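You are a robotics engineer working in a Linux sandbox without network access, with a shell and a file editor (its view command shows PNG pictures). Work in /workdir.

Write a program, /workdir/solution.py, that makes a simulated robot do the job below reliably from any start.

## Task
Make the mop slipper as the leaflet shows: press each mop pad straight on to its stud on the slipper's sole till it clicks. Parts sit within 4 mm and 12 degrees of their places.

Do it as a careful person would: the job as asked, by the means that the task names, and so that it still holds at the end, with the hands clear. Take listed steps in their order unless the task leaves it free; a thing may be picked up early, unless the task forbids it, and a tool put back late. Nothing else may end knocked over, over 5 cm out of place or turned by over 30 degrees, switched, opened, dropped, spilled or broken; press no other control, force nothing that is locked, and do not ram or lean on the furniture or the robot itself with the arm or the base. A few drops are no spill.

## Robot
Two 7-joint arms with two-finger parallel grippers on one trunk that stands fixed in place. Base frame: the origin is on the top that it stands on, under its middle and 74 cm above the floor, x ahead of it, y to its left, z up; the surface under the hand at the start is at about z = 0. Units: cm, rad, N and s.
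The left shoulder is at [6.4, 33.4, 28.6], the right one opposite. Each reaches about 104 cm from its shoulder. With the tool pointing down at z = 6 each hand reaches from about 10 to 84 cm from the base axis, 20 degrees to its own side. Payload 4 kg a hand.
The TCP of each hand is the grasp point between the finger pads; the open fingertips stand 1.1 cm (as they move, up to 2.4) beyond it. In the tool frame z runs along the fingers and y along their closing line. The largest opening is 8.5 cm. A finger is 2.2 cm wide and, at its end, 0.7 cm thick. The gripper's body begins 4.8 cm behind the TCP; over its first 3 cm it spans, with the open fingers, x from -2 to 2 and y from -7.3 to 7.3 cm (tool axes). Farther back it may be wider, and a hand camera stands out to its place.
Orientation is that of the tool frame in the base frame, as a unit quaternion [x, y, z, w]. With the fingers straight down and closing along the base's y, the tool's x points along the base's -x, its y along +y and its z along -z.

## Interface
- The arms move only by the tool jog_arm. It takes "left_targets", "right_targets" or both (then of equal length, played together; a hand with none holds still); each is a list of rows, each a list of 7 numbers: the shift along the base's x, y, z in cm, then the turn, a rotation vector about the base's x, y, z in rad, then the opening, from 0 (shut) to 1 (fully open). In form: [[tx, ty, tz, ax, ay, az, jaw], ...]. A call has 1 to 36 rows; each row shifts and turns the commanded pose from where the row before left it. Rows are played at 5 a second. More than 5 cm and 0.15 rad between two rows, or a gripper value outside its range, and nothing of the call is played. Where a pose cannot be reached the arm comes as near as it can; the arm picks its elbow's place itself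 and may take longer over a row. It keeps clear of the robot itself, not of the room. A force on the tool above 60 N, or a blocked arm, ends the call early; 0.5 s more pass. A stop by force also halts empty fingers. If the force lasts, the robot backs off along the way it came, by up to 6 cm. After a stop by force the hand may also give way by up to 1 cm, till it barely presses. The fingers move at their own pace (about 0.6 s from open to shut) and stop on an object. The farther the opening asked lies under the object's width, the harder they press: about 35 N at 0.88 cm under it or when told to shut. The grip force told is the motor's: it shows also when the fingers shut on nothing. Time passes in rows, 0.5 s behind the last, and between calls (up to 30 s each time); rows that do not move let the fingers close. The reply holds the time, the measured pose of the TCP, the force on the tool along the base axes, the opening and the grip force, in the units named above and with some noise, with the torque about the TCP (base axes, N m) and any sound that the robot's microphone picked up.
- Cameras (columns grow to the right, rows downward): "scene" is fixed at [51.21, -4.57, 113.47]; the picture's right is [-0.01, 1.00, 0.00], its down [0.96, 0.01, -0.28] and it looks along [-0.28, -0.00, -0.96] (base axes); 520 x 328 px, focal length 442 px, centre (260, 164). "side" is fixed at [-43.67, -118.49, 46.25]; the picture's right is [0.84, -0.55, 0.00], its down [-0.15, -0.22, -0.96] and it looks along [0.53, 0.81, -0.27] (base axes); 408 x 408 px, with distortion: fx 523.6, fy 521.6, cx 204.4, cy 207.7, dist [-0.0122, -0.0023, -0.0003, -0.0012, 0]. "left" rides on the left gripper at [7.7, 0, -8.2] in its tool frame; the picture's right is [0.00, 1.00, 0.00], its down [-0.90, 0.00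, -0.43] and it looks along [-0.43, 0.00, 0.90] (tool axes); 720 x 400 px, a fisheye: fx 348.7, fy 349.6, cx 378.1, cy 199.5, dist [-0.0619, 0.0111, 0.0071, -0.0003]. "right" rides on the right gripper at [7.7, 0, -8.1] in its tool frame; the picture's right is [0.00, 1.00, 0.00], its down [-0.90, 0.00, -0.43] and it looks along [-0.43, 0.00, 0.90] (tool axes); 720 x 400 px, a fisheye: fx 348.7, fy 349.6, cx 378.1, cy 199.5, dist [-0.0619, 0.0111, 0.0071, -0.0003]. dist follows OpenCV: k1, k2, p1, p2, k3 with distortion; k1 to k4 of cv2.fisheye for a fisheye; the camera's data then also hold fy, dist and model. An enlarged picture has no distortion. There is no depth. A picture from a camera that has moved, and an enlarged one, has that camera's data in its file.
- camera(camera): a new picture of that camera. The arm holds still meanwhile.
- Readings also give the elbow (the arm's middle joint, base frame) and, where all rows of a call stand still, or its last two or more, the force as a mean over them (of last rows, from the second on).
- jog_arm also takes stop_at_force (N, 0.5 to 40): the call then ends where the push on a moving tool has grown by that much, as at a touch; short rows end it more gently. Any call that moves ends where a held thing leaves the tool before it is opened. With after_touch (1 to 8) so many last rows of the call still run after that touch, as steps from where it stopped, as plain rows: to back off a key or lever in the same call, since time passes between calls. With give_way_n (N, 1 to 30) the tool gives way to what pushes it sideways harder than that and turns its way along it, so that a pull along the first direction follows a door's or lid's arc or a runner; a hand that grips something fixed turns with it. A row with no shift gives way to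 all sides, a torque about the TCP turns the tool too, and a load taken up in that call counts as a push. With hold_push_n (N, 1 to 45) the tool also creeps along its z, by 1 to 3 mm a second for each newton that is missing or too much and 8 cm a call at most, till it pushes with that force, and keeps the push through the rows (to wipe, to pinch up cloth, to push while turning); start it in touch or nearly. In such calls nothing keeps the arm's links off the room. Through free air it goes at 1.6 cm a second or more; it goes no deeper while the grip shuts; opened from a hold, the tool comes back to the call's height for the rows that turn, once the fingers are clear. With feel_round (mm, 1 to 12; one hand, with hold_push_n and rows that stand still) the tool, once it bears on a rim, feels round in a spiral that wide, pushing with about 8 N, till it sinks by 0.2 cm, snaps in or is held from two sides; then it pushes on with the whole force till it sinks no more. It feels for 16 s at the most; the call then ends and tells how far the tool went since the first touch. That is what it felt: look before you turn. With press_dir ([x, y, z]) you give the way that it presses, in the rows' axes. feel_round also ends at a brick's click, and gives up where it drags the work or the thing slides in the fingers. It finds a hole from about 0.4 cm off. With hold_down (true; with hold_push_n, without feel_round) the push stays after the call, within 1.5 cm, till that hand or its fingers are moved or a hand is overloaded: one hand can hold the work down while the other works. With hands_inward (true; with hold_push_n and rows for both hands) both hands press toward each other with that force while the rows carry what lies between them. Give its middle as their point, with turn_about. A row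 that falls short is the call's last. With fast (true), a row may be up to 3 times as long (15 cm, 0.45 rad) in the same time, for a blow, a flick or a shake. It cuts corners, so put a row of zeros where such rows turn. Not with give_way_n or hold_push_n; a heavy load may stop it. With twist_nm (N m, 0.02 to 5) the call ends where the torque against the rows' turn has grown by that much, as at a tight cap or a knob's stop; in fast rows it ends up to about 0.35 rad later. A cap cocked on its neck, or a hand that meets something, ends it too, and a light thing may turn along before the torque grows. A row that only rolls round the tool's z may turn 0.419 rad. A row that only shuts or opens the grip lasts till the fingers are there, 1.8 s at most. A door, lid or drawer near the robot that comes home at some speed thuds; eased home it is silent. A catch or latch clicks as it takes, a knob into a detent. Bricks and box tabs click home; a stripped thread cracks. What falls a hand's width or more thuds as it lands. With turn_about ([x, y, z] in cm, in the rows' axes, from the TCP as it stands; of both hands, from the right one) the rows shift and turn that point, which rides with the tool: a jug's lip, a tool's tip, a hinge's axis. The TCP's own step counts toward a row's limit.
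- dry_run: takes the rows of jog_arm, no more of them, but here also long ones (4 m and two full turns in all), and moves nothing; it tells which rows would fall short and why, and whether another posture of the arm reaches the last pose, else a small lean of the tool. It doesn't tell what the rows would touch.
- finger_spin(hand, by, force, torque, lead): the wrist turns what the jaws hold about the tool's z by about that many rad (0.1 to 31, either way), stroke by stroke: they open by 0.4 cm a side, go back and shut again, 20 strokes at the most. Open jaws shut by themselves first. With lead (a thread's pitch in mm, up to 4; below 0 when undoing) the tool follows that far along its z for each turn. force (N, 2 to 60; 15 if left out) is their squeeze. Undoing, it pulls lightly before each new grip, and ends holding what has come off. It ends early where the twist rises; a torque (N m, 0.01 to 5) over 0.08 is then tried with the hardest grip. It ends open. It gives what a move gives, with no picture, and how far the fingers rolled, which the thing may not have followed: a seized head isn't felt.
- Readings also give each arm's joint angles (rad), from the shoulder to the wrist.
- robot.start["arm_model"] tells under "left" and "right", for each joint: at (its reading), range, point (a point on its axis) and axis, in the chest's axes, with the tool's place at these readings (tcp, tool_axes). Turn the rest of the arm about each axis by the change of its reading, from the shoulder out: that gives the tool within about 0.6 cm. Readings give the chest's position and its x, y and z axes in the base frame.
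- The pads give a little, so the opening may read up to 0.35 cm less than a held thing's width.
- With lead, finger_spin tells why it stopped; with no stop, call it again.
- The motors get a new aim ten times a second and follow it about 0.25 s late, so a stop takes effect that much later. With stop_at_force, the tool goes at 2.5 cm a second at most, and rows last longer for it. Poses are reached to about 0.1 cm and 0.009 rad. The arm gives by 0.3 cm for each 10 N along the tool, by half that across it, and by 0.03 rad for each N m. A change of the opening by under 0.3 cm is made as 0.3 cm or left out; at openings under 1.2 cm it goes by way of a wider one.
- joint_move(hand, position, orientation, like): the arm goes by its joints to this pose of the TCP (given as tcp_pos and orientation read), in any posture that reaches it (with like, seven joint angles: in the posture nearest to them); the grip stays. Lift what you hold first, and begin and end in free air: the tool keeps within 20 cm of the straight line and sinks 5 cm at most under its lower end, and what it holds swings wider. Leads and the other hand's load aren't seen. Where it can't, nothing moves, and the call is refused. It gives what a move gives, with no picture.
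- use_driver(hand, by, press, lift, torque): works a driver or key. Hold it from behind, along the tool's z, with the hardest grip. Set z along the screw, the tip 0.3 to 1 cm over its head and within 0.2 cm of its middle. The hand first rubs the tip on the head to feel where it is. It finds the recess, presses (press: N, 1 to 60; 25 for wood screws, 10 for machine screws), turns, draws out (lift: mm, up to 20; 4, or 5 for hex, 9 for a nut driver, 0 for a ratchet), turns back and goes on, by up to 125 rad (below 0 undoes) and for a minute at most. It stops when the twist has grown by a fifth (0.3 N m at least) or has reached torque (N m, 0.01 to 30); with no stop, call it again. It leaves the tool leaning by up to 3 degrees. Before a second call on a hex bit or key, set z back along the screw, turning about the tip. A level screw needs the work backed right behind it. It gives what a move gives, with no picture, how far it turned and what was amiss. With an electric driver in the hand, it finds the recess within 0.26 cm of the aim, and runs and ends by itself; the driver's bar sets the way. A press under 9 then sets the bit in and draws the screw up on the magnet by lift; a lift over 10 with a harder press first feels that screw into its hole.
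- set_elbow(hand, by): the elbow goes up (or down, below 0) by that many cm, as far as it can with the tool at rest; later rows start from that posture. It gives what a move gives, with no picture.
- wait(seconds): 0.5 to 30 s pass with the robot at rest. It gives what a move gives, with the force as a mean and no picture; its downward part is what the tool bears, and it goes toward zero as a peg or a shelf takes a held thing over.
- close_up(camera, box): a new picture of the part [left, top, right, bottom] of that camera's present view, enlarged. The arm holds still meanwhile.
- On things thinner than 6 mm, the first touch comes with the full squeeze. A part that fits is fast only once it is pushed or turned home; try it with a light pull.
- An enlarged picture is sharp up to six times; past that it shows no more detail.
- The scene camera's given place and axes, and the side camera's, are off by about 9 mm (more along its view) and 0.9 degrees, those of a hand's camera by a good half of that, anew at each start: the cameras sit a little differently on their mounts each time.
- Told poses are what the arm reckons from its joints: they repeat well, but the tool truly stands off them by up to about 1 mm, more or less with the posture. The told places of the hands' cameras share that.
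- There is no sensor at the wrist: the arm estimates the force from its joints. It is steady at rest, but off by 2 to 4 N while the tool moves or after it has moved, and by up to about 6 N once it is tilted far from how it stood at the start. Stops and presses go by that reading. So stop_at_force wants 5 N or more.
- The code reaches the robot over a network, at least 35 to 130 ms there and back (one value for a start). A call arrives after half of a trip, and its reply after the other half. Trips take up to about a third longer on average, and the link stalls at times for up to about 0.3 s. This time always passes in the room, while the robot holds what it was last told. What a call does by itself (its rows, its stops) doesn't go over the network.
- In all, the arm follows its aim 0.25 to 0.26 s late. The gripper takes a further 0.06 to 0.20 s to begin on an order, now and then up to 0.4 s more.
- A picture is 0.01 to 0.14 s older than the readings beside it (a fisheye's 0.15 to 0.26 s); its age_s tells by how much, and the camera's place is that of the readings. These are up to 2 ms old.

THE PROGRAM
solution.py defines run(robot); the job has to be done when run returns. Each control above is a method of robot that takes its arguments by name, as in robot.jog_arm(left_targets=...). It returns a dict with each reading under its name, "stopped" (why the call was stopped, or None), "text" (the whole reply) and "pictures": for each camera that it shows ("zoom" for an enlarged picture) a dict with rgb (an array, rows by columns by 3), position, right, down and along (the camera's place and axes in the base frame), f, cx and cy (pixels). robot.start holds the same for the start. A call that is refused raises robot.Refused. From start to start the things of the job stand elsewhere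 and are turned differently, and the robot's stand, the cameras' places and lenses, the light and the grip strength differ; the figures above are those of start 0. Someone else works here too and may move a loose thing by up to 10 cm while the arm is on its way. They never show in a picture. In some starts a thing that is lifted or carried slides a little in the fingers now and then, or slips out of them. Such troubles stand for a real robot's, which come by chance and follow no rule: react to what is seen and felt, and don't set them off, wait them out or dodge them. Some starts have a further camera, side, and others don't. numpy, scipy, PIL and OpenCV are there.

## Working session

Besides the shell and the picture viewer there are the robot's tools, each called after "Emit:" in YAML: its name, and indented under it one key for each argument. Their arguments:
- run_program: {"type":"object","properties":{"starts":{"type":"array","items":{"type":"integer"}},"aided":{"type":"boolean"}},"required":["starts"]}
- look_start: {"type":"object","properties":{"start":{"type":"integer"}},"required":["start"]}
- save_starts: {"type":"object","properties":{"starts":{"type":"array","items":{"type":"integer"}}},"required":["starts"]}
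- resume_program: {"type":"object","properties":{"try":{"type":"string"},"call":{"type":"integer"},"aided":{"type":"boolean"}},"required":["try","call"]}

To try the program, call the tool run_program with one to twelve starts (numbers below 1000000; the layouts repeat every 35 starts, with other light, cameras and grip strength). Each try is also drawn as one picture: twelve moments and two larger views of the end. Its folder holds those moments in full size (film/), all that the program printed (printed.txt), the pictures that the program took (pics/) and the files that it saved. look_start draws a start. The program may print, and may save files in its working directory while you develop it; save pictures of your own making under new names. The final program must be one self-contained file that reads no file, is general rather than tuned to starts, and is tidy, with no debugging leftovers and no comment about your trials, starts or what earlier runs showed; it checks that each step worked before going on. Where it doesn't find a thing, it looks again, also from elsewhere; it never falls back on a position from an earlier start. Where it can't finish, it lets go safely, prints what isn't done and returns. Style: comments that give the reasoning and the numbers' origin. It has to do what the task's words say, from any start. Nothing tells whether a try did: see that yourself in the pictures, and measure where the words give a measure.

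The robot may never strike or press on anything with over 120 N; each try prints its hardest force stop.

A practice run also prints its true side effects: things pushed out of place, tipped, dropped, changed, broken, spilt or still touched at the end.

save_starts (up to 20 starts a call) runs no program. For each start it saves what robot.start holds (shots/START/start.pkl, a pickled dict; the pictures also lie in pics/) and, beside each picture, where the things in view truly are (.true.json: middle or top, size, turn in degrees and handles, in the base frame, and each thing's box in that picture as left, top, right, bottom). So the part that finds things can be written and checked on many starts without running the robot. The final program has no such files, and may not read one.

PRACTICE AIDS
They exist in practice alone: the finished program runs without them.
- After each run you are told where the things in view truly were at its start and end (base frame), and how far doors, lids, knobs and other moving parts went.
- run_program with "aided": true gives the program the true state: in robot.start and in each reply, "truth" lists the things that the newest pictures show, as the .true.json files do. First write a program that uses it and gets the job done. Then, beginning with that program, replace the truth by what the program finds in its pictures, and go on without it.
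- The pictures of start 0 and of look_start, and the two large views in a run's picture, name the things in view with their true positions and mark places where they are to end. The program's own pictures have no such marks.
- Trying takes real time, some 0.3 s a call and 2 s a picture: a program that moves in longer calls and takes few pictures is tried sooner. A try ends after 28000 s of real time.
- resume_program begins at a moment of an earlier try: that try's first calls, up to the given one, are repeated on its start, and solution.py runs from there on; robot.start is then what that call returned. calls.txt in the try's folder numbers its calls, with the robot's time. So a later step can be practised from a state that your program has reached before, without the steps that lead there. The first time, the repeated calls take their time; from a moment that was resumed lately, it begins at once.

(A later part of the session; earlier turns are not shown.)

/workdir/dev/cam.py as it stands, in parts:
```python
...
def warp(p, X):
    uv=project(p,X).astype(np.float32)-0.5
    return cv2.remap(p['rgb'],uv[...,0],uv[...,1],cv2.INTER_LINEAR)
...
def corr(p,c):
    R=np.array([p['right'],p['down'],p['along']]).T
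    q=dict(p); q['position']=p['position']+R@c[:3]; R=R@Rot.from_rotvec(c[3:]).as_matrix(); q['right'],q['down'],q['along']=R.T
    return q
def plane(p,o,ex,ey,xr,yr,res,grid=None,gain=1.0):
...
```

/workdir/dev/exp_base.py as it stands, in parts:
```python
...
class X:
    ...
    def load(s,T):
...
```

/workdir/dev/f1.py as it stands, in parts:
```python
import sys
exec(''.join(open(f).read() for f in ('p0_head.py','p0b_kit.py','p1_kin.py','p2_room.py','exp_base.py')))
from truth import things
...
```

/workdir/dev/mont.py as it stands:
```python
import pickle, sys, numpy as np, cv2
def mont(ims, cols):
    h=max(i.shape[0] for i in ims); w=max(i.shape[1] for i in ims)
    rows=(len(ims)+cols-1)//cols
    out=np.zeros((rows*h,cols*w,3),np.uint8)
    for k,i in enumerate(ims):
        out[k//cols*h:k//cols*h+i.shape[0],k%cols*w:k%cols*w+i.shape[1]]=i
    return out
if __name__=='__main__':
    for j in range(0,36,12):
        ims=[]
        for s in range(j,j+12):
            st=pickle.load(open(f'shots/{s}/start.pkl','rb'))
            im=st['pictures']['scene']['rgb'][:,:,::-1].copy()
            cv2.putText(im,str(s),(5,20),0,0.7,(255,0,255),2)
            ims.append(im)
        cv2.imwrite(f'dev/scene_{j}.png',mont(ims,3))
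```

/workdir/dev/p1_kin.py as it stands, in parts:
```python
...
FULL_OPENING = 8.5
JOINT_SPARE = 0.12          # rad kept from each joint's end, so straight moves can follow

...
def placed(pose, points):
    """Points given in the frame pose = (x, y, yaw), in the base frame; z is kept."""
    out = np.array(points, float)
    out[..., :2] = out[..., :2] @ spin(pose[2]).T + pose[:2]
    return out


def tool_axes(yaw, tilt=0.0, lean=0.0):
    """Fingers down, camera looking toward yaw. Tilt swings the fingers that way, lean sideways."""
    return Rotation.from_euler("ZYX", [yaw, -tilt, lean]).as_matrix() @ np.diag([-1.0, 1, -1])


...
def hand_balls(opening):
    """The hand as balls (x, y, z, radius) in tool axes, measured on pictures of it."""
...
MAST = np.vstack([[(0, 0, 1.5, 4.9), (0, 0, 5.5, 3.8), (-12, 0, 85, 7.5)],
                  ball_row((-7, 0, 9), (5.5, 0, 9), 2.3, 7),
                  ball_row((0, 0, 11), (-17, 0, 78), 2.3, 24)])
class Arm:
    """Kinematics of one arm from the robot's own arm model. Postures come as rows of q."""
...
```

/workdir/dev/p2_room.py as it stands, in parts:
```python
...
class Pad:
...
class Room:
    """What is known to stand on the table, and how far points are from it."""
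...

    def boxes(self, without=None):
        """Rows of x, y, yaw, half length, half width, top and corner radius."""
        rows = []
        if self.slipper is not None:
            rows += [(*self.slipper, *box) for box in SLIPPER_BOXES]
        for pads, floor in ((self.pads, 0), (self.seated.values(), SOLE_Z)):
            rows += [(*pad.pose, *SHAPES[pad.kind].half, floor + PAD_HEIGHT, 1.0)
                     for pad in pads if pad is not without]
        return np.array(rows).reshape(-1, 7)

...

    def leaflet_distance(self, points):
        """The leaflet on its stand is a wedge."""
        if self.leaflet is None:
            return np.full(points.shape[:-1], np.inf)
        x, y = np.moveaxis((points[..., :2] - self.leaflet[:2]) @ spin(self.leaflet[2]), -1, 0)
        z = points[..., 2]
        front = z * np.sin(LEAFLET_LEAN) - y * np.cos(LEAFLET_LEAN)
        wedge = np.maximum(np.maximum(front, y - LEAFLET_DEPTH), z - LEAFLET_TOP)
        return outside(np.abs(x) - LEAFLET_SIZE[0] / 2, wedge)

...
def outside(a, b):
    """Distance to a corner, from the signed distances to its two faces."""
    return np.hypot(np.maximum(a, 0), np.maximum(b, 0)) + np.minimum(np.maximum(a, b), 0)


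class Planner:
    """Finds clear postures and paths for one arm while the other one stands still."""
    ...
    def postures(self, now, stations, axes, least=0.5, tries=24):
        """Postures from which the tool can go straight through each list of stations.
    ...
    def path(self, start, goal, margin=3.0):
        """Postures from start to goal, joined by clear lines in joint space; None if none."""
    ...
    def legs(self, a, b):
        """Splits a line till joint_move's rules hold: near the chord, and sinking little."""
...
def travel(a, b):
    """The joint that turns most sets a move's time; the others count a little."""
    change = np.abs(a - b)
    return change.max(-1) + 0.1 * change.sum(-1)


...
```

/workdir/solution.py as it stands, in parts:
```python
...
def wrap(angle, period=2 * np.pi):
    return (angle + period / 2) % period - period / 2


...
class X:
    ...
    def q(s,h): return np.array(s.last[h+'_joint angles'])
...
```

View /workdir/dev/v.png

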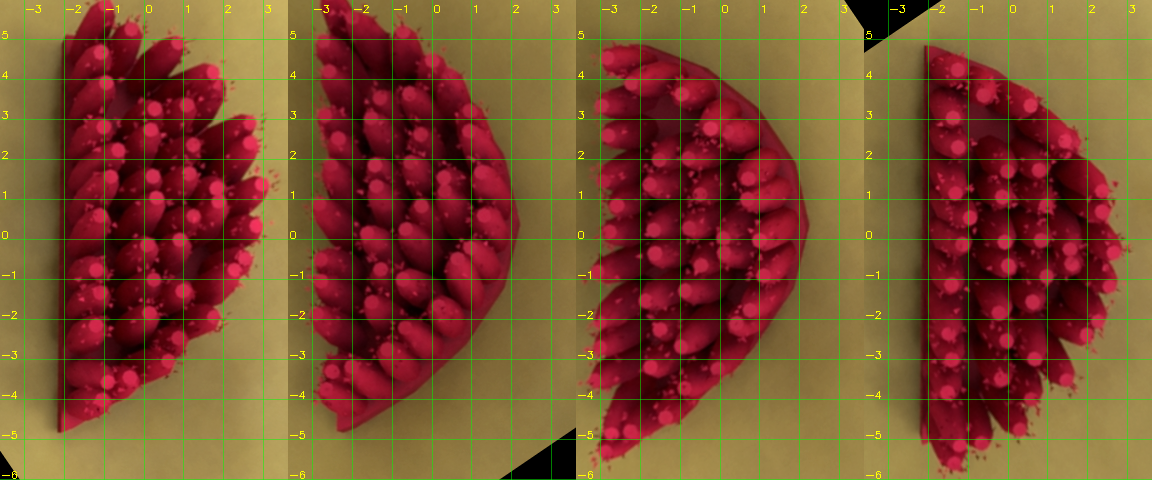

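```bash
cd /workdir/dev; mkdir -p src; cat > src/a_head.py <<'E'
import itertools
from dataclasses import dataclass

import cv2
import numpy as np
from scipy.optimize import least_squares
from scipy.spatial import ConvexHull
from scipy.spatial.distance import cdist
from scipy.spatial.transform import Rotation
E
cat > src/b_kit.py <<'E'


# -------------------------------------------------------------------- the kit
# Sizes are in cm, measured on rectified close-ups of the parts. The slipper's frame has its
# origin in the middle of the sole and x toward the toe; a pad's frame has its origin in the
# socket and lies like the slipper's once the pad is seated.
SOLE_Z, STUD_Z, PIN_Z = 8.2, 8.3, 8.6       # heights over the table, slipper in its cradle
STUD_RADIUS = 0.65
PAD_HEIGHT, PLATE_HEIGHT = 2.6, 0.5
CORE_INSET = 0.4                            # the firm core under the tufts is narrower than the plate


@dataclass
class Shape:
    outline: np.ndarray     # corners of the plate, anticlockwise
    symmetry: int           # how many turns about the socket look the same
    grip: tuple             # the point between the fingers: on the line through a round pad's tip

    def width(self, direction):
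        """The core's width along a direction in the pad's frame."""
        return np.ptp(self.outline @ (np.cos(direction), np.sin(direction))) - 2 * CORE_INSET


SHAPES = {
    "square": Shape(np.array([(-2, -2), (2, -2), (2, 2), (-2, 2.0)]), 4, (0, 0)),
    "long": Shape(np.array([(-2, -4.15), (2, -4.15), (2, 4.15), (-2, 4.15)]), 2, (0, 0)),
    "heel": Shape(np.array([(2, -4.13), (2, 4.13), (.2, 3.86), (-1.2, 3.03), (-2.08, 1.66), (-2.4, 0),
                            (-2.08, -1.66), (-1.2, -3.03), (.2, -3.86)]), 1, (-0.2, 0)),
    "toe": Shape(np.array([(-2.19, -4.83), (-.46, -3.82), (.86, -2.58), (1.81, -1.17), (2.2, .38),
                           (1.87, 1.93), (.92, 3.32), (-.38, 4.32), (-2.15, 4.87)]) - (-0.65, 0.2), 1, (0.65, 0.15)),
}


@dataclass
class Slot:
    colour: str
    kind: str
    stud: tuple

    def __str__(self):
        return f"the {self.colour} {self.kind} pad for the stud at {self.stud}"


# The leaflet's steps in their order, from heel to toe; the squares make a chequerboard.
SLOTS = [Slot("teal", "heel", (-11.2, 0)), Slot("red", "long", (-6.75, 0)),
         Slot("teal", "square", (-2.25, 2.25)), Slot("red", "square", (-2.25, -2.25)),
         Slot("red", "square", (2.25, 2.25)), Slot("teal", "square", (2.25, -2.25)),
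         Slot("teal", "square", (6.75, 2.25)), Slot("red", "square", (6.75, -2.25)),
         Slot("red", "toe", (10.8, 0.49))]
STUDS = np.array([(*slot.stud, STUD_Z) for slot in SLOTS])

# Heel half, toe half, end posts, side posts and base plate of slipper and cradle, each as
# middle along x, half length, half width, top and corner radius.
SLIPPER_BOXES = [(-5, 8.7, 4.5, PIN_Z, 4.0), (5.5, 8.3, 5.7, PIN_Z, 5.0), (0.3, 15.6, 1.3, SOLE_Z, 0.2),
                 (-6.7, 1.2, 5.5, SOLE_Z, 0.2), (0, 17.2, 5.7, 1.0, 0.1)]
# The leaflet leans back on a stand. Its frame has the origin in the middle of its lower edge.
LEAFLET_WIDTH, LEAFLET_DEPTH, LEAFLET_TOP, LEAFLET_LEAN = 42.0, 19.3, 26.5, np.radians(29.5)
E
python3 - <<'E'
s=open('p1_kin.py').read()
s=s.replace("JOINT_SPARE = 0.12          # rad kept from each joint's end, so straight moves can follow","JOINT_SPARE = 0.07          # rad kept from each joint's end, so straight moves can follow")
open('src/c_kin.py','w').write('\n'+s)
s=open('p2_room.py').read()
old=s[s.index('    def boxes(self'):s.index('    def leaflet_distance')]
new='''    def boxes(self, without):
        """Rows of x, y, yaw, half length, half width, top and corner radius."""
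        rows = []
        if self.slipper is not None:
            rows += [(*placed(self.slipper, (x, 0)), self.slipper[2], *rest) for x, *rest in SLIPPER_BOXES]
        for pads, floor in ((self.pads, 0), (self.seated.values(), SOLE_Z)):
            for pad in (pad for pad in pads if pad not in without):
                low, high = SHAPES[pad.kind].outline.min(0), SHAPES[pad.kind].outline.max(0)
                rows.append((*placed(pad.pose, (low + high) / 2), pad.pose[2], *(high - low) / 2,
                             floor + PAD_HEIGHT, 1.0))
        return np.array(rows).reshape(-1, 7)

    def box_distance(self, points, without=()):
        x, y, yaw, length, width, top, corner = self.boxes(without).T
        dx, dy = points[..., :1] - x, points[..., 1:2] - y
        along = np.abs(dx * np.cos(yaw) + dy * np.sin(yaw)) - length + corner
        across = np.abs(dy * np.cos(yaw) - dx * np.sin(yaw)) - width + corner
        side = outside(along, across) - corner
        return outside(side, points[..., 2:] - top).min(-1, initial=np.inf)

'''
s=s.replace(old,new).replace('LEAFLET_SIZE[0]','LEAFLET_WIDTH').replace('without=None','without=()')
open('src/d_room.py','w').write(s)
E
cat > src/f_hand.py <<'E'


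# ------------------------------------------------------------------ the hands
class Link:
    """Makes the calls, and keeps the newest readings and what the microphone heard."""

    def __init__(self, robot):
        self.robot, self.readings, self.sounds = robot, robot.start, []

    def call(self, name, **arguments):
        reply = getattr(self.robot, name)(**arguments)
        if "left_tcp_pos" in reply:
            self.readings = reply
        for line in reply["text"].splitlines():
            if line.startswith("heard"):
                self.sounds += [sound for sound in ("snap", "pop") if sound in line]
        return reply


class Hand:
    """One arm with its gripper and its camera."""

    def __init__(self, link, side):
        self.link, self.side = link, side
        self.outward = 1 if side == "left" else -1
        self.arm = Arm(link.readings["arm_model"][side], np.array(link.readings["chest position"]))
        self.opening = FULL_OPENING
        self.camera_error = np.zeros(6)     # shift and turn in the camera's axes
        self.load = np.zeros((0, 4))        # balls round the held pad, in tool axes
        self.aim = self.pose                # rows count from the commanded pose

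    def read(self, name):
        return np.array(self.link.readings[f"{self.side}_{name}"])

    @property
    def pose(self):
        return self.read("tcp_pos"), Rotation.from_quat(self.read("orientation")).as_matrix()

    @property
    def joints(self):
        return self.read("joint angles")

    def balls(self, opening=None):
        opening = opening or max(self.opening, self.read("gripper_width"))
        return np.vstack([hand_balls(opening), self.load])

    def note(self, reply, aim):
        """A stop or a pose out of reach sets the commanded pose back to the present one."""
        arrived = not reply["stopped"] and "out of reach" not in reply["text"]
        self.aim = aim if arrived else self.pose
        return arrived

    def jog(self, position=None, axes=None, opening=None, step=3.0, rest=0, **options):
        """Goes straight, in rows of `step` cm, then rests some rows. Tells whether it arrived."""
        position = self.aim[0] if position is None else np.array(position, float)
        axes = self.aim[1] if axes is None else axes
        self.opening = self.opening if opening is None else opening
        shift, turn = position - self.aim[0], Rotation.from_matrix(axes @ self.aim[1].T).as_rotvec()
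        count = int(np.clip(max(np.linalg.norm(shift) / step, np.linalg.norm(turn) / 0.12) + 1, 1, 36 - rest))
        jaw = self.opening / FULL_OPENING
        rows = [[*(shift / count).tolist(), *(turn / count).tolist(), jaw]] * count + [[0] * 6 + [jaw]] * rest
        return self.note(self.link.call("jog_arm", **{f"{self.side}_targets": rows}, **options), (position, axes))

    def shift(self, by, **options):
        return self.jog(self.aim[0] + by, **options)

    def swing(self, goal, splits=2):
        """Goes by the joints to a posture. A move that is refused is tried in halves."""
        position, axes = (value[0] for value in self.arm.pose(goal))
        try:
            reply = self.link.call("joint_move", hand=self.side, position=position.tolist(), like=goal.tolist(),
                                   orientation=Rotation.from_matrix(axes).as_quat().tolist())
        except self.link.robot.Refused:
            return splits > 0 and self.swing((self.joints + goal) / 2, splits - 1) and self.swing(goal, splits - 1)
        return self.note(reply, (position, axes))

    def look(self, box=None):
        return take_view(self.link, self.side, box, self)
E
cat > x_common.py <<'E'


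import pickle
def take_view(link, side, box, hand):
    r=link.call('close_up',camera=side,box=box) if box else link.call('camera',camera=side)
    return r
def load_truth(room,T):
    room.pads=[]
    for t in T:
        pose=np.array([*t['centre'][:2],np.radians(t['yaw'])])
        if 'slipper' in t['name']: room.slipper=pose
        elif t['name']=='leaflet': room.leaflet=np.r_[placed(pose,[0,-9.65]),pose[2]]
        elif 'mop pad' in t['name'] and t['centre'][2]<3:
            c,k=t['name'].split()[:2]; o=SHAPES[k].outline
            room.pads.append(Pad(c,k,np.r_[placed(pose,-(o.min(0)+o.max(0))/2),pose[2]]))
        else: continue
        if t['name']!='leaflet': room.visited.append(pose[:2])
class Log:
    def __init__(s,robot): s.r=robot; s.start=robot.start; s.Refused=robot.Refused
    def __getattr__(s,name):
        def f(**kw):
            try: L=getattr(s.r,name)(**kw)
            except s.r.Refused as e: print(name,'REFUSED',e,kw); raise
            h=kw.get('hand') or ('left' if 'left_targets' in kw else 'right')
            extra=[l[:160] for l in L['text'].split('\n') if not l.startswith(('left_','right_','chest','clock','stops so','hardest')) and 'joints allow' not in l]
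            if 'left_tcp_pos' in L: print(name[:3],h[0],L['clock'],L[h+'_tcp_pos'],'F',L[h+'_contact_force'],'w',L[h+'_gripper_width'],L[h+'_grasp_force'],extra or '')
            else: print(name,kw,[e for e in extra if 'heard' in e] or '')
            return L
        return f
E
cat > e7.py <<'E'
def run(robot):
    link=Link(Log(robot)); H={h:Hand(link,h) for h in ('left','right')}
    room=Room([h.arm.foot for h in H.values()]); load_truth(room,robot.start['truth']); rng=np.random.default_rng(0)
    def planner(h,without=(),w=None):
        o=[x for x in H.values() if x is not h][0]; c,r=o.arm.balls(o.joints,o.balls())
        return Planner(h.arm,room,np.vstack([MAST,np.c_[c[0],r]]),h.balls(w),rng,without)
    def reach(h,stations,axes,without=(),least=0.2):
        P=planner(h,without); i,q,c=P.postures(h.joints,stations,axes,tries=40,least=least)
        if not len(q): print('no posture',stations[0]); return None
        k=np.argmin(c+travel(q,h.joints)); print('cost',c[k]); P=planner(h); route=P.path(h.joints,q[k])
        if route is None: print('no path'); return None
        for a,b in zip(route,route[1:]):
            for g in P.legs(a,b):
                if not h.swing(g): print('swing failed'); return None
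        return i[k]
    def pic(h,name,box):
        r=h.look(box); p=r['pictures']['zoom']; pickle.dump((p,link.readings,r.get('truth')),open(name+'.pkl','wb')); return r
    def park(h): reach(h,[[[12,h.outward*68,46]]],[tool_axes(h.outward*1.4)])
    def pick(h,p,name,z=4.1):
        S=SHAPES[p.kind]; g=placed(p.pose,S.grip); h.jog(opening=5.2)
        Rs=[tool_axes(p.pose[2]+np.pi/2+k*np.pi) for k in range(2)]
        k=reach(h,[[[*g,zz] for zz in (13,8,z)]]*2,Rs,[p]); print('pick',name,k)
        if k is None: return False
        h.jog(rest=1); pic(h,name+'_pre',[238,60,518,340])
        h.jog([*g,z],step=1,stop_at_force=8)
        h.jog(opening=0,rest=3); r=pic(h,name+'_held',[238,80,518,360]); print([t for t in r['truth'] if p.kind in t['name']])
        h.shift([0,0,14]); room.pads.remove(p); return True
    def under(h,o,name):
        s=h.outward
        if reach(h,[[[34,s*12,48]]],[tool_axes(-s*np.pi/2,1.3)]) is None: return
        p,R=h.aim; T=p+R[:,2]*4; Rs=[];S=[]
        for roll in np.arange(8)*np.pi/4:
            Ro=R@np.diag([-1.,1,-1])@Rotation.from_euler('z',roll).as_matrix()@Rotation.from_euler('y',0.44).as_matrix()
            Rs.append(Ro);S.append([T+R[:,2]*22-Ro@[7.7,0,-8.2]])
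        reach(o,S,Rs); o.jog(rest=1); pic(o,name+'_under',[278,100,478,300]); pic(h,name+'_up',[238,80,518,360])
    def drop(h,x,y):
        if reach(h,[[[x,y,zz] for zz in (13,8,4.2)]]*4,[tool_axes(k*np.pi/2) for k in range(4)]) is None: return
        h.jog([x,y,4.1],step=2); h.jog(opening=5.2,rest=2); h.shift([0,0,14])
    for h in H.values(): h.jog(h.aim[0]*[1,1,0]+[0,0,44])
    L,R=H['left'],H['right']
    pad=lambda k:[p for p in room.pads if p.kind==k][0]
    park(L)
    if pick(R,pad('toe'),'toe'): under(R,L,'toe'); park(L); drop(R,38,-56)
    if pick(R,pad('long'),'long'): under(R,L,'long'); park(L); drop(R,32,-34)
E
cat src/a_head.py src/b_kit.py src/c_kin.py src/d_room.py src/f_hand.py x_common.py e7.py > ../solution.py; python3 -c "import ast;ast.parse(open('../solution.py').read())"
```

```text
(no output)
```

Emit:
run_program:
  starts: [0]
  aided: true

```text
start 0: the program ran to its end; ended at 48 s after 23 calls; force stops 0; side effects: none; picture: runs/010_start0/film.png
truly, at the start (base frame, cm): teal heel mop pad middle [26.6, 36.1, 1.3], turned 38.0 degrees; red long mop pad middle [8.7, -4.1, 1.3], turned -14.0 degrees; teal square mop pad middle [18.3, -25.4, 1.3], turned -56.0 degrees; red square mop pad middle [19.7, 3.9, 1.3], turned -145.0 degrees; red square mop pad middle [19.6, -37.5, 1.3], turned -67.0 degrees; teal square mop pad middle [36.2, 37.2, 1.3], turned 48.0 degrees; teal square mop pad middle [41.6, -44.0, 1.3], turned 133.0 degrees; red square mop pad middle [18.6, -53.7, 1.3], turned -158.0 degrees; red toe mop pad middle [42.2, -18.0, 1.3], turned 178.0 degrees; leaflet middle [59.8, -10.9, 13.3], turned -96.0 degrees; studded slipper middle [29.9, -6.5, 4.9], turned -96.0 degrees; grey denim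 patch middle [37.0, -72.4, 1.9], turned -116.0 degrees; dark denim patch middle [26.1, -71.0, 1.9], turned -74.0 degrees
truly, at the end (base frame, cm): teal heel mop pad middle [26.6, 36.1, 1.3], turned 38.0 degrees; red long mop pad middle [8.7, -4.1, 1.3], turned -14.0 degrees; teal square mop pad middle [18.3, -25.4, 1.3], turned -56.0 degrees; red square mop pad middle [19.7, 3.9, 1.3], turned -145.0 degrees; red square mop pad middle [19.6, -37.5, 1.3], turned -67.0 degrees; teal square mop pad middle [36.2, 37.2, 1.3], turned 48.0 degrees; teal square mop pad middle [41.6, -44.0, 1.3], turned 133.0 degrees; red square mop pad middle [18.6, -53.7, 1.3], turned -158.0 degrees; red toe mop pad middle [41.3, -1.6, 2.0], turned -23.0 degrees; studded slipper middle [29.9, -6.5, 4.9], turned -96.0 degrees
jog l 1.2 [45.97, -2.0, 43.93] F [1.0, -0.1, 0.6] w 8.52 0.0 
jog r 2.2 [37.4, -50.27, 44.09] F [0.7, -1.8, -2.8] w 8.52 0.1 
cost 0.5385691072696921
joi l 5.2 [44.12, 39.14, 57.16] F [1.4, -1.4, 1.3] w 8.52 0.0 
joi l 8.1 [11.97, 68.0, 45.95] F [0.3, 2.0, 3.0] w 8.52 0.0 
jog r 9.1 [37.41, -50.29, 44.01] F [0.5, -1.8, -3.0] w 5.2 0.0 
cost 2.3411884055690244
joi r 12.8 [42.18, -18.33, 12.96] F [1.5, -0.8, -2.8] w 5.2 0.1 
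pick toe 1
jog r 13.8 [42.2, -18.35, 12.99] F [1.4, -0.7, -2.8] w 5.2 0.0 
close_up {'camera': 'right', 'box': [238, 60, 518, 340]} 
jog r 18.1 [42.2, -18.31, 4.11] F [-0.8, -1.4, -2.5] w 5.2 0.0 
jog r 19.9 [42.18, -18.31, 4.1] F [-0.2, -1.4, -2.6] w 3.52 35.1 
close_up {'camera': 'right', 'box': [238, 80, 518, 360]} 
[{'name': 'red toe mop pad', 'centre': [42.2, -18.0, 1.3], 'size': [4.4, 9.7, 2.6], 'yaw': 178.0, 'tilt': 0, 'foot_top_z': [0.0, 2.6]}]
jog r 21.8 [42.19, -18.39, 18.11] F [-0.1, 1.3, -0.6] w 3.52 34.8 
cost 0.021659199087439074
joi r 26.5 [34.02, -12.0, 48.05] F [-0.6, 4.3, -0.8] w 3.52 34.5 
cost 0.0
joi l 29.3 [30.92, 84.85, 44.93] F [0.4, 1.0, 0.6] w 8.52 0.1 
joi l 32.1 [62.13, 72.95, 51.49] F [0.3, 1.2, 1.0] w 8.52 0.1 
joi l 35.0 [69.08, 30.22, 54.06] F [-0.2, -0.5, 0.8] w 8.52 0.1 
joi l 37.8 [36.4, 3.41, 46.23] F [-2.1, -0.8, 3.4] w 8.52 0.1 
jog l 38.8 [36.46, 3.4, 46.25] F [-1.5, -1.2, 3.4] w 8.52 0.0 
close_up {'camera': 'left', 'box': [278, 100, 478, 300]} 
close_up {'camera': 'right', 'box': [238, 80, 518, 360]} 
cost 0.5973948361705248
joi l 43.1 [42.97, 45.88, 47.48] F [0.4, 0.1, 1.1] w 8.52 0.1 
joi l 47.2 [12.0, 68.02, 46.01] F [1.1, -0.5, 1.7] w 8.52 0.0 
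no posture [[38, -56, 13], [38, -56, 8], [38, -56, 4.2]]
jog r 48.4 [34.02, -11.99, 48.01] F [-0.8, 4.4, -0.8] w 5.2 0.0 ['heard: thud']
no posture [[np.float64(8.7), np.float64(-4.1), 13], [np.float64(8.7), np.float64(-4.1), 8], [np.float64(8.7), np.float64(-4.1), 4.1]]
pick long None
```

```bash
cd /workdir/dev; cat > m1.py <<'E'
import pickle,numpy as np,cv2
from cam import *
from mont import mont
from scipy.spatial.transform import Rotation as Rot
C,P=pickle.load(open('cal5.pkl','rb'))
D='../runs/010_start0/'
p,L,T=pickle.load(open(D+'toe_under.pkl','rb'))
q=corr(p,C['left'])
t=np.array(L['right_tcp_pos']);R=Rot.from_quat(L['right_orientation']).as_matrix()
print([x for x in T if 'toe' in x['name']])
ims=[plane(q,t+R[:,2]*4.1,R[:,0],R[:,1],(-6,6),(-4,4),0.025,grid=1)]
gx,gy=np.meshgrid(np.arange(-6,6,0.01),np.arange(-4,4,0.01))
W=warp(q,t+R[:,2]*4.1+gx[...,None]*R[:,0]+gy[...,None]*R[:,1]).astype(float)
m=(W[...,0]-2*W[...,1]>8).astype(np.uint8)
cs,_=cv2.findContours(m,cv2.RETR_EXTERNAL,cv2.CHAIN_APPROX_NONE);c=max(cs,key=cv2.contourArea)
poly=cv2.approxPolyDP(cv2.convexHull(c),3,True)[:,0]*0.01+[-6,-4]
g=W[...,0]; k=(g<np.median(g[m>0])*0.55)&(np.hypot(gx,gy)<1.5)
n,lab,st,cen=cv2.connectedComponentsWithStats(k.astype(np.uint8)); j=1+st[1:,4].argmax(); s=cen[j]*0.01+[-6,-4]; print('socket',s,np.sqrt(st[j,4]/np.pi)*0.01)
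print(((poly-s)).round(2))
for n in ('toe_held','toe_up'): ims.append(cv2.resize(pickle.load(open(D+n+'.pkl','rb'))[0]['rgb'][:,:,::-1],(320,320),interpolation=cv2.INTER_AREA))
cv2.imwrite('v.png',np.hstack(ims))
E
python3 m1.py
```

```text
[{'name': 'red toe mop pad', 'centre': [34.0, -9.2, 47.5], 'size': [4.4, 9.7, 2.6], 'yaw': 180.0, 'tilt': 74, 'foot_top_z': [42.5, 52.5]}]
socket [-0.31198605 -0.71514884] 0.3699638510165959
[[ 4.85 -1.56]
 [ 4.83 -1.29]
 [ 4.33  0.19]
 [ 3.3   1.49]
 [ 1.95  2.42]
 [ 0.43  2.8 ]
 [-1.18  2.43]
 [-2.61  1.53]
 [-3.83  0.2 ]
 [-4.74 -1.25]
 [-4.84 -1.5 ]
 [-4.83 -1.54]
 [-0.27 -1.59]]
```

View /workdir/dev/v.png

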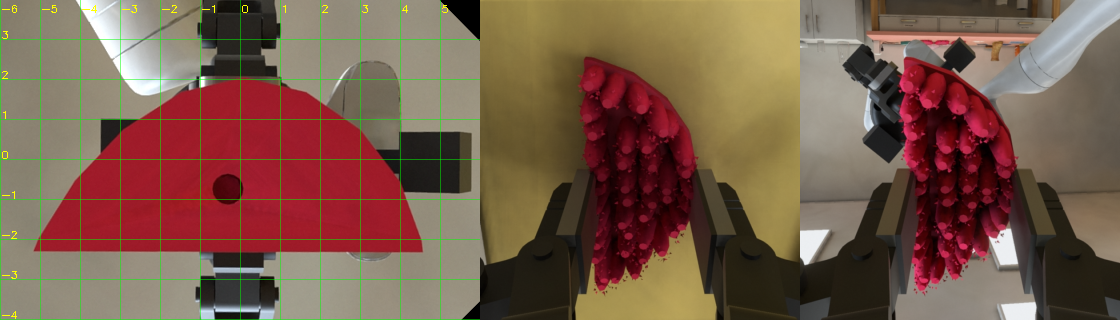

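```bash
cd /workdir/dev; python3 - <<'E'
s=open('src/b_kit.py').read()
a=s.index('    "heel": Shape');b=s.index('}\n\n\n@dataclass\nclass Slot')
s=s[:a]+'''    "heel": Shape(np.array([(2, -4.13), (2, 4.13), (.16, 3.84), (-1.21, 3.0), (-2.08, 1.63), (-2.4, 0),
                            (-2.08, -1.63), (-1.21, -3.0), (.16, -3.84)]), 1, (-0.2, 0)),
    "toe": Shape(np.array([(-1.58, -4.85), (.18, -3.84), (1.5, -2.6), (2.43, -1.18), (2.81, .41),
                           (2.44, 1.94), (1.51, 3.31), (.2, 4.33), (-1.58, 4.87)]), 1, (0.61, 0.2)),
'''+s[b:]
open('src/b_kit.py','w').write(s)
E
cat > e8.py <<'E'
CAMERA_AT, CAMERA_ALONG = np.array([7.7, 0, -8.2]), np.array([-0.43, 0, 0.903])
def run(robot):
    link=Link(Log(robot)); H={h:Hand(link,h) for h in ('left','right')}
    room=Room([h.arm.foot for h in H.values()]); rng=np.random.default_rng(0)
    def planner(h,without=(),w=None):
        o=[x for x in H.values() if x is not h][0]; c,r=o.arm.balls(o.joints,o.balls())
        return Planner(h.arm,room,np.vstack([MAST,np.c_[c[0],r]]),h.balls(w),rng,without)
    def reach(h,stations,axes,without=(),least=2,extra=0):
        P=planner(h,without); i,q,c=P.postures(h.joints,stations,axes,least=least)
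        if not len(q): print('no posture',stations[0]); return None
        k=np.argmin(c+travel(q,h.joints)+(extra+np.zeros(len(axes)))[i]); P=planner(h); route=P.path(h.joints,q[k])
        if route is None: print('no path'); return None
        for a,b in zip(route,route[1:]):
            for g in P.legs(a,b):
                if not h.swing(g): print('swing failed'); return None
        return i[k]
    def park(h): reach(h,[[[12,h.outward*68,46]]]*3,[tool_axes(h.outward*a) for a in (0.4,1.4,2.4)])
    for h in H.values(): h.jog(h.aim[0]*[1,1,0]+[0,0,44])
    for h in H.values(): park(h)
    T={}
    for box in ([0,0,328,328],[192,0,520,328]):
        for t in link.call('close_up',camera='scene',box=box)['truth']+robot.start['truth']: T[t['name'],tuple(t['centre'])]=t
    sl=[t for t in T.values() if 'slipper' in t['name']][0]; load_truth(room,[sl]); S=np.r_[sl['centre'][:2],STUD_Z]
    for h in H.values():
        used=[]
        for d in (46,46,46,24):
            if d==24: load_truth(room,T.values()); used=[]
            opts=[(y,t) for y in np.arange(12)*np.pi/6 for t in (0,0.3,-0.3,-0.6) if all(abs(wrap(y-u))>1.5 for u in used)]
            R=[tool_axes(*o) for o in opts]
            k=reach(h,[[S-r@(CAMERA_AT+d*CAMERA_ALONG)] for r in R],R,extra=np.array([3*abs(o[1]) for o in opts]))
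            if k is None: continue
            used.append(opts[k][0]); h.jog(rest=1); half=min(200,349*15/d)
            r=h.look([int(378-half),int(200-half),int(378+half),int(200+half)])
            if d>24: r=h.look()
            for t in r['truth']: T[t['name'],tuple(t['centre'])]=t
        park(h)
    pickle.dump(list(T.values()),open('T.pkl','wb'))
E
cat src/a_head.py src/b_kit.py src/c_kin.py src/d_room.py src/f_hand.py x_common.py e8.py > ../solution.py
```

```text
(no output)
```

Emit:
run_program:
  starts: [101,109,114,118,122,137,139,107,126,134,125,117]
  aided: true

```text
start 101: the program ran to its end; ended at 90 s after 54 calls; force stops 0; side effects: none; picture: runs/011_start101/film.png
truly, at the start (base frame, cm): teal heel mop pad middle [37.5, 41.1, 1.3], turned 148.0 degrees; red long mop pad middle [28.3, 63.5, 1.3], turned 32.0 degrees; teal square mop pad middle [20.1, -6.5, 1.3], turned -50.0 degrees; red square mop pad middle [25.0, 48.6, 1.3], turned -163.0 degrees; red square mop pad middle [22.9, -17.5, 1.3], turned 166.0 degrees; teal square mop pad middle [38.2, 31.4, 1.3], turned 15.0 degrees; teal square mop pad middle [14.9, 12.1, 1.3], turned 55.0 degrees; red square mop pad middle [36.5, -25.5, 1.3], turned 37.0 degrees; red toe mop pad middle [41.6, 5.6, 1.3], turned -79.0 degrees; studded slipper middle [27.8, 17.1, 4.9], turned -84.0 degrees; leaflet middle [56.6, 23.9, 13.3], turned -84.0 degrees
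truly, at the end (base frame, cm): teal heel mop pad middle [37.5, 41.1, 1.3], turned 148.0 degrees; red long mop pad middle [28.3, 63.5, 1.3], turned 32.0 degrees; teal square mop pad middle [20.1, -6.5, 1.3], turned -50.0 degrees; red square mop pad middle [25.0, 48.6, 1.3], turned -163.0 degrees; red square mop pad middle [22.9, -17.5, 1.3], turned 166.0 degrees; teal square mop pad middle [38.2, 31.4, 1.3], turned 15.0 degrees; teal square mop pad middle [14.9, 12.1, 1.3], turned 55.0 degrees; red square mop pad middle [36.5, -25.5, 1.3], turned 37.0 degrees; red toe mop pad middle [41.6, 5.6, 1.3], turned -79.0 degrees
 F [0.2, -0.7, -1.0] w 8.51 0.1 
joi l 40.0 [11.98, 68.0, 46.01] F [0.8, -1.0, -1.1] w 8.51 0.1 
joi r 46.7 [-3.32, -49.44, 83.54] F [-0.4, 2.4, -1.4] w 8.51 0.1 
joint_move REFUSED it found no way there; nothing moved {'hand': 'right', 'position': [0.8429401598757229, -23.30538929268043, 83.68820843720596], 'like': [-2.242472605036422, -0.9533866391109381, 0.7711059990273488, 1.1216203520531343, -0.7854038822865895, 1.6139112082385916, 1.260456079218634], 'orientation': [0.510961474481575, -0.38655979592628265, 0.23205967245030998, 0.7318730792912801]}
joi r 48.4 [-1.93, -36.42, 84.99] F [-0.1, 2.5, -1.1] w 8.51 0.1 
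joint_move REFUSED it found no way there; nothing moved {'hand': 'right', 'position': [0.8429401598757229, -23.30538929268043, 83.68820843720596], 'like': [-2.242472605036422, -0.9533866391109381, 0.7711059990273488, 1.1216203520531343, -0.7854038822865895, 1.6139112082385916, 1.260456079218634], 'orientation': [0.510961474481575, -0.38655979592628265, 0.23205967245030998, 0.7318730792912801]}
joi r 49.7 [-0.64, -29.89, 84.67] F [0.1, 0.0, 0.2] w 8.51 0.1 
joi r 51.3 [0.82, -23.34, 83.66] F [0.7, 2.3, -1.0] w 8.51 0.1 
joi r 53.3 [-6.65, -17.91, 69.49] F [1.1, 1.2, 1.9] w 8.51 0.0 
joi r 55.8 [7.48, -5.91, 44.92] F [2.1, 0.5, 2.5] w 8.51 0.0 
joi r 57.5 [10.13, 3.33, 38.82] F [0.5, -0.2, 1.1] w 8.51 0.1 
joi r 59.2 [17.27, 11.05, 41.62] F [-0.4, -1.5, -0.3] w 8.51 0.1 
jog r 60.3 [17.26, 11.03, 41.63] F [-0.3, -1.3, 0.1] w 8.51 0.1 
close_up {'camera': 'right', 'box': [264, 86, 491, 313]} 
camera {'camera': 'right'} 
joi r 64.9 [26.93, 18.5, 43.75] F [-2.4, -2.8, 0.0] w 8.51 0.0 
jog r 66.0 [26.91, 18.5, 43.75] F [-2.4, -3.0, 0.0] w 8.51 0.1 
close_up {'camera': 'right', 'box': [264, 86, 491, 313]} 
camera {'camera': 'right'} 
joi r 72.0 [29.2, 17.93, 43.67] F [-1.4, -0.9, 1.6] w 8.51 0.0 
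jog r 73.1 [29.21, 17.93, 43.66] F [-1.2, -0.7, 1.5] w 8.51 0.0 
close_up {'camera': 'right', 'box': [264, 86, 491, 313]} 
camera {'camera': 'right'} 
joi r 76.1 [30.04, 18.41, 21.81] F [-1.9, -0.6, 1.5] w 8.51 0.2 
jog r 77.1 [30.04, 18.4, 21.79] F [-1.8, -0.4, 1.4] w 8.51 0.1 
close_up {'camera': 'right', 'box': [178, 0, 578, 400]} 
joi r 80.0 [25.69, 19.8, 67.51] F [-3.7, -1.5, 0.1] w 8.51 0.0 
joi r 82.3 [4.88, -8.49, 99.49] F [-3.6, -4.1, 2.0] w 8.51 0.2 
joi r 84.1 [-12.65, -10.56, 93.07] F [-2.1, -5.1, 3.1] w 8.51 0.0 
joi r 86.3 [-33.99, -41.07, 71.94] F [-0.3, -2.1, 4.1] w 8.51 0.1 
joi r 89.9 [11.94, -67.97, 46.02] F [-1.1, -0.6, 1.1] w 8.51 0.0

start 109: the program ran to its end; ended at 81 s after 47 calls; force stops 0; side effects: none; picture: runs/011_start109/film.png
truly, at the start (base frame, cm): teal heel mop pad middle [40.3, 29.6, 1.3], turned -171.0 degrees; red long mop pad middle [22.7, 37.9, 1.3], turned 66.0 degrees; teal square mop pad middle [16.7, -35.7, 1.3], turned 20.0 degrees; red square mop pad middle [18.2, 18.2, 1.3], turned -67.0 degrees; red square mop pad middle [11.2, -11.4, 1.3], turned 23.0 degrees; teal square mop pad middle [9.1, -2.0, 1.3], turned -152.0 degrees; teal square mop pad middle [35.8, -56.0, 1.3], turned -80.0 degrees; red square mop pad middle [35.8, -28.8, 1.3], turned -104.0 degrees; red toe mop pad middle [37.7, -17.0, 1.3], turned -131.0 degrees; leaflet middle [57.2, -2.4, 13.3], turned -91.0 degrees; studded slipper middle [25.8, -6.2, 4.9], turned -93.0 degrees; grey denim patch middle [36.3, -71.6, 1.9], turned -113.0 degrees; dark denim patch middle [25.4, -70.8, 1.9], turned -71.0 degrees
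truly, at the end (base frame, cm): teal heel mop pad middle [40.3, 29.6, 1.3], turned -171.0 degrees; red long mop pad middle [22.7, 37.9, 1.3], turned 66.0 degrees; teal square mop pad middle [16.7, -35.7, 1.3], turned 20.0 degrees; red square mop pad middle [18.2, 18.2, 1.3], turned -67.0 degrees; red square mop pad middle [11.2, -11.4, 1.3], turned 23.0 degrees; teal square mop pad middle [9.1, -2.0, 1.3], turned -152.0 degrees; teal square mop pad middle [35.8, -56.0, 1.3], turned -80.0 degrees; red square mop pad middle [35.8, -28.8, 1.3], turned -104.0 degrees; red toe mop pad middle [37.7, -17.0, 1.3], turned -131.0 degrees
.3] w 8.52 0.1 
joi r 11.1 [11.94, -68.0, 46.03] F [0.7, -0.3, 0.1] w 8.52 0.0 
close_up {'camera': 'scene', 'box': [0, 0, 328, 328]} 
close_up {'camera': 'scene', 'box': [192, 0, 520, 328]} 
joi l 14.7 [-21.46, 34.8, 42.24] F [0.3, -0.4, -1.2] w 8.52 0.0 
joi l 18.0 [8.26, 17.88, 44.27] F [-1.7, -0.3, 0.2] w 8.52 0.2 
joi l 20.4 [13.78, -6.23, 41.65] F [-0.9, -0.7, -0.1] w 8.52 0.0 
jog l 21.4 [13.74, -6.2, 41.64] F [-0.8, -0.6, -0.2] w 8.52 0.1 
close_up {'camera': 'left', 'box': [264, 86, 491, 313]} 
camera {'camera': 'left'} 
joi l 25.2 [25.86, -7.89, 43.72] F [-0.4, -2.2, -0.6] w 8.52 0.0 
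jog l 26.2 [25.84, -7.89, 43.71] F [0.0, -2.2, -0.8] w 8.52 0.0 
close_up {'camera': 'left', 'box': [264, 86, 491, 313]} 
camera {'camera': 'left'} 
joi l 31.6 [37.85, -6.2, 41.67] F [-0.3, 0.3, 0.1] w 8.52 0.1 
jog l 32.6 [37.85, -6.19, 41.69] F [-0.2, 0.0, -0.1] w 8.52 0.1 
close_up {'camera': 'left', 'box': [264, 86, 491, 313]} 
camera {'camera': 'left'} 
joi l 35.6 [28.03, -7.5, 21.76] F [-1.0, 0.2, -0.8] w 8.52 0.1 
jog l 36.6 [28.04, -7.51, 21.77] F [-0.5, 0.0, -0.7] w 8.52 0.0 
close_up {'camera': 'left', 'box': [178, 0, 578, 400]} 
joi l 40.6 [8.51, -21.39, 77.23] F [-1.7, -1.6, -2.4] w 8.52 0.1 
joi l 42.6 [-17.84, 3.15, 105.54] F [-0.9, -2.8, -2.6] w 8.52 0.1 
joi l 47.2 [-33.73, 56.99, 73.78] F [-0.9, 0.4, -0.6] w 8.52 0.1 
joi l 51.9 [12.01, 68.0, 45.98] F [0.3, 0.0, 0.2] w 8.52 0.0 
joi r 54.5 [33.86, -45.48, 43.61] F [-0.1, -0.5, 0.8] w 8.52 0.1 
joi r 56.7 [25.73, -18.26, 41.66] F [-0.2, -2.7, -1.3] w 8.52 0.1 
jog r 57.7 [25.78, -18.3, 41.66] F [-0.2, -2.9, -1.2] w 8.52 0.0 
close_up {'camera': 'right', 'box': [264, 86, 491, 313]} 
camera {'camera': 'right'} 
joi r 62.6 [37.91, -6.17, 41.66] F [-0.6, -2.3, -0.3] w 8.52 0.0 
jog r 63.6 [37.89, -6.19, 41.66] F [-0.7, -2.0, -0.4] w 8.52 0.1 
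close_up {'camera': 'right', 'box': [264, 86, 491, 313]} 
camera {'camera': 'right'} 
joi r 67.8 [25.76, 5.92, 41.68] F [0.2, -2.6, 1.4] w 8.52 0.0 
jog r 68.7 [25.79, 5.9, 41.7] F [0.2, -2.6, 1.5] w 8.52 0.0 
close_up {'camera': 'right', 'box': [264, 86, 491, 313]} 
camera {'camera': 'right'} 
joi r 72.0 [25.85, -3.61, 21.74] F [0.0, 0.4, 1.4] w 8.52 0.1 
jog r 72.9 [25.85, -3.57, 21.76] F [0.1, 0.5, 1.3] w 8.52 0.1 
close_up {'camera': 'right', 'box': [178, 0, 578, 400]} 
joi r 74.5 [31.84, -4.87, 26.87] F [0.4, -3.3, 1.3] w 8.52 0.0 
joi r 77.5 [42.48, -44.76, 35.76] F [-1.5, 0.5, 0.9] w 8.52 0.0 
joi r 80.6 [11.98, -68.01, 46.02] F [1.7, -0.6, -0.7] w 8.52 0.0

start 114: the program ran to its end; ended at 73 s after 43 calls; force stops 0; side effects: none; picture: runs/011_start114/film.png
truly, at the start (base frame, cm): teal heel mop pad middle [76.6, -10.5, 1.3], turned -11.0 degrees; red long mop pad middle [100.6, -3.2, 1.3], turned 79.0 degrees; teal square mop pad middle [18.3, 15.5, 1.3], turned 2.0 degrees; red square mop pad middle [62.3, -14.9, 1.3], turned 134.0 degrees; red square mop pad middle [48.6, 21.3, 1.3], turned 53.0 degrees; teal square mop pad middle [71.9, 12.3, 1.3], turned -38.0 degrees; teal square mop pad middle [9.5, 8.8, 1.3], turned 20.0 degrees; red square mop pad middle [18.9, -4.9, 1.3], turned -92.0 degrees; red toe mop pad middle [38.8, -12.6, 1.3], turned -48.0 degrees; studded slipper middle [52.9, 1.0, 4.9], turned 179.0 degrees; leaflet middle [58.2, -29.4, 13.3], turned 179.0 degrees
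truly, at the end (base frame, cm): teal heel mop pad middle [76.6, -10.5, 1.3], turned -11.0 degrees; red long mop pad middle [100.6, -3.2, 1.3], turned 79.0 degrees; teal square mop pad middle [18.3, 15.5, 1.3], turned 2.0 degrees; red square mop pad middle [62.3, -14.9, 1.3], turned 134.0 degrees; red square mop pad middle [48.6, 21.3, 1.3], turned 53.0 degrees; teal square mop pad middle [71.9, 12.3, 1.3], turned -38.0 degrees; teal square mop pad middle [9.5, 8.8, 1.3], turned 20.0 degrees; red square mop pad middle [18.9, -4.9, 1.3], turned -92.0 degrees; red toe mop pad middle [38.8, -12.6, 1.3], turned -48.0 degrees
jog l 1.6 [47.14, 26.92, 43.99] F [0.0, -2.1, 2.8] w 8.53 0.1 
jog r 2.8 [35.66, -12.08, 44.06] F [1.6, -0.2, -3.2] w 8.53 0.0 
joi l 7.2 [11.94, 68.02, 45.97] F [-0.2, -0.8, 1.6] w 8.53 0.0 
joi r 9.7 [39.23, -46.91, 44.56] F [1.7, 0.6, -0.1] w 8.53 0.1 
joi r 12.7 [12.09, -68.02, 46.02] F [1.6, 1.4, -1.0] w 8.53 0.0 
close_up {'camera': 'scene', 'box': [0, 0, 328, 328]} 
close_up {'camera': 'scene', 'box': [192, 0, 520, 328]} 
joi l 15.6 [40.4, 39.6, 47.49] F [0.0, -2.3, 2.0] w 8.53 0.0 
joi l 17.6 [31.43, 0.97, 36.5] F [-1.4, 0.6, 0.7] w 8.53 0.0 
jog l 18.6 [31.49, 1.03, 36.59] F [-1.5, -1.0, 2.2] w 8.53 0.1 
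close_up {'camera': 'left', 'box': [264, 86, 491, 313]} 
camera {'camera': 'left'} 
joi l 25.1 [53.77, -0.45, 43.67] F [-0.6, -0.7, -0.8] w 8.53 0.1 
jog l 26.1 [53.75, -0.45, 43.69] F [-0.6, -0.7, -0.8] w 8.53 0.0 
close_up {'camera': 'left', 'box': [264, 86, 491, 313]} 
camera {'camera': 'left'} 
joi l 33.0 [52.93, 22.39, 36.61] F [-0.7, -0.7, 0.3] w 8.53 0.0 
jog l 34.0 [52.94, 22.38, 36.61] F [-0.7, -0.7, 0.1] w 8.53 0.0 
close_up {'camera': 'left', 'box': [264, 86, 491, 313]} 
camera {'camera': 'left'} 
joi l 36.5 [54.18, 3.22, 21.74] F [-0.2, -2.4, 1.9] w 8.53 0.0 
jog l 37.5 [54.2, 3.27, 21.78] F [-0.2, -2.4, 1.8] w 8.53 0.1 
close_up {'camera': 'left', 'box': [178, 0, 578, 400]} 
joi l 40.3 [46.08, 40.87, 49.81] F [-0.9, -2.7, 0.7] w 8.53 0.1 
joi l 42.9 [11.93, 68.05, 46.0] F [0.3, -3.0, -0.2] w 8.53 0.0 
joi r 45.7 [44.6, -46.93, 42.7] F [1.4, 0.4, 0.2] w 8.53 0.0 
joi r 48.1 [42.51, -4.97, 41.68] F [1.4, 1.1, -0.1] w 8.53 0.1 
jog r 49.9 [42.44, -4.99, 41.58] F [1.5, 1.0, 0.2] w 8.53 0.0 
close_up {'camera': 'right', 'box': [264, 86, 491, 313]} 
camera {'camera': 'right'} 
joi r 56.5 [52.87, 2.7, 43.72] F [0.8, 1.5, -0.8] w 8.53 0.0 
jog r 57.5 [52.87, 2.65, 43.71] F [1.3, 1.2, -0.7] w 8.53 0.1 
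close_up {'camera': 'right', 'box': [264, 86, 491, 313]} 
camera {'camera': 'right'} 
joi r 62.9 [54.59, 1.01, 43.67] F [0.1, 1.1, -0.2] w 8.53 0.1 
jog r 63.9 [54.59, 1.0, 43.7] F [0.2, 1.1, -0.2] w 8.53 0.2 
close_up {'camera': 'right', 'box': [264, 86, 491, 313]} 
camera {'camera': 'right'} 
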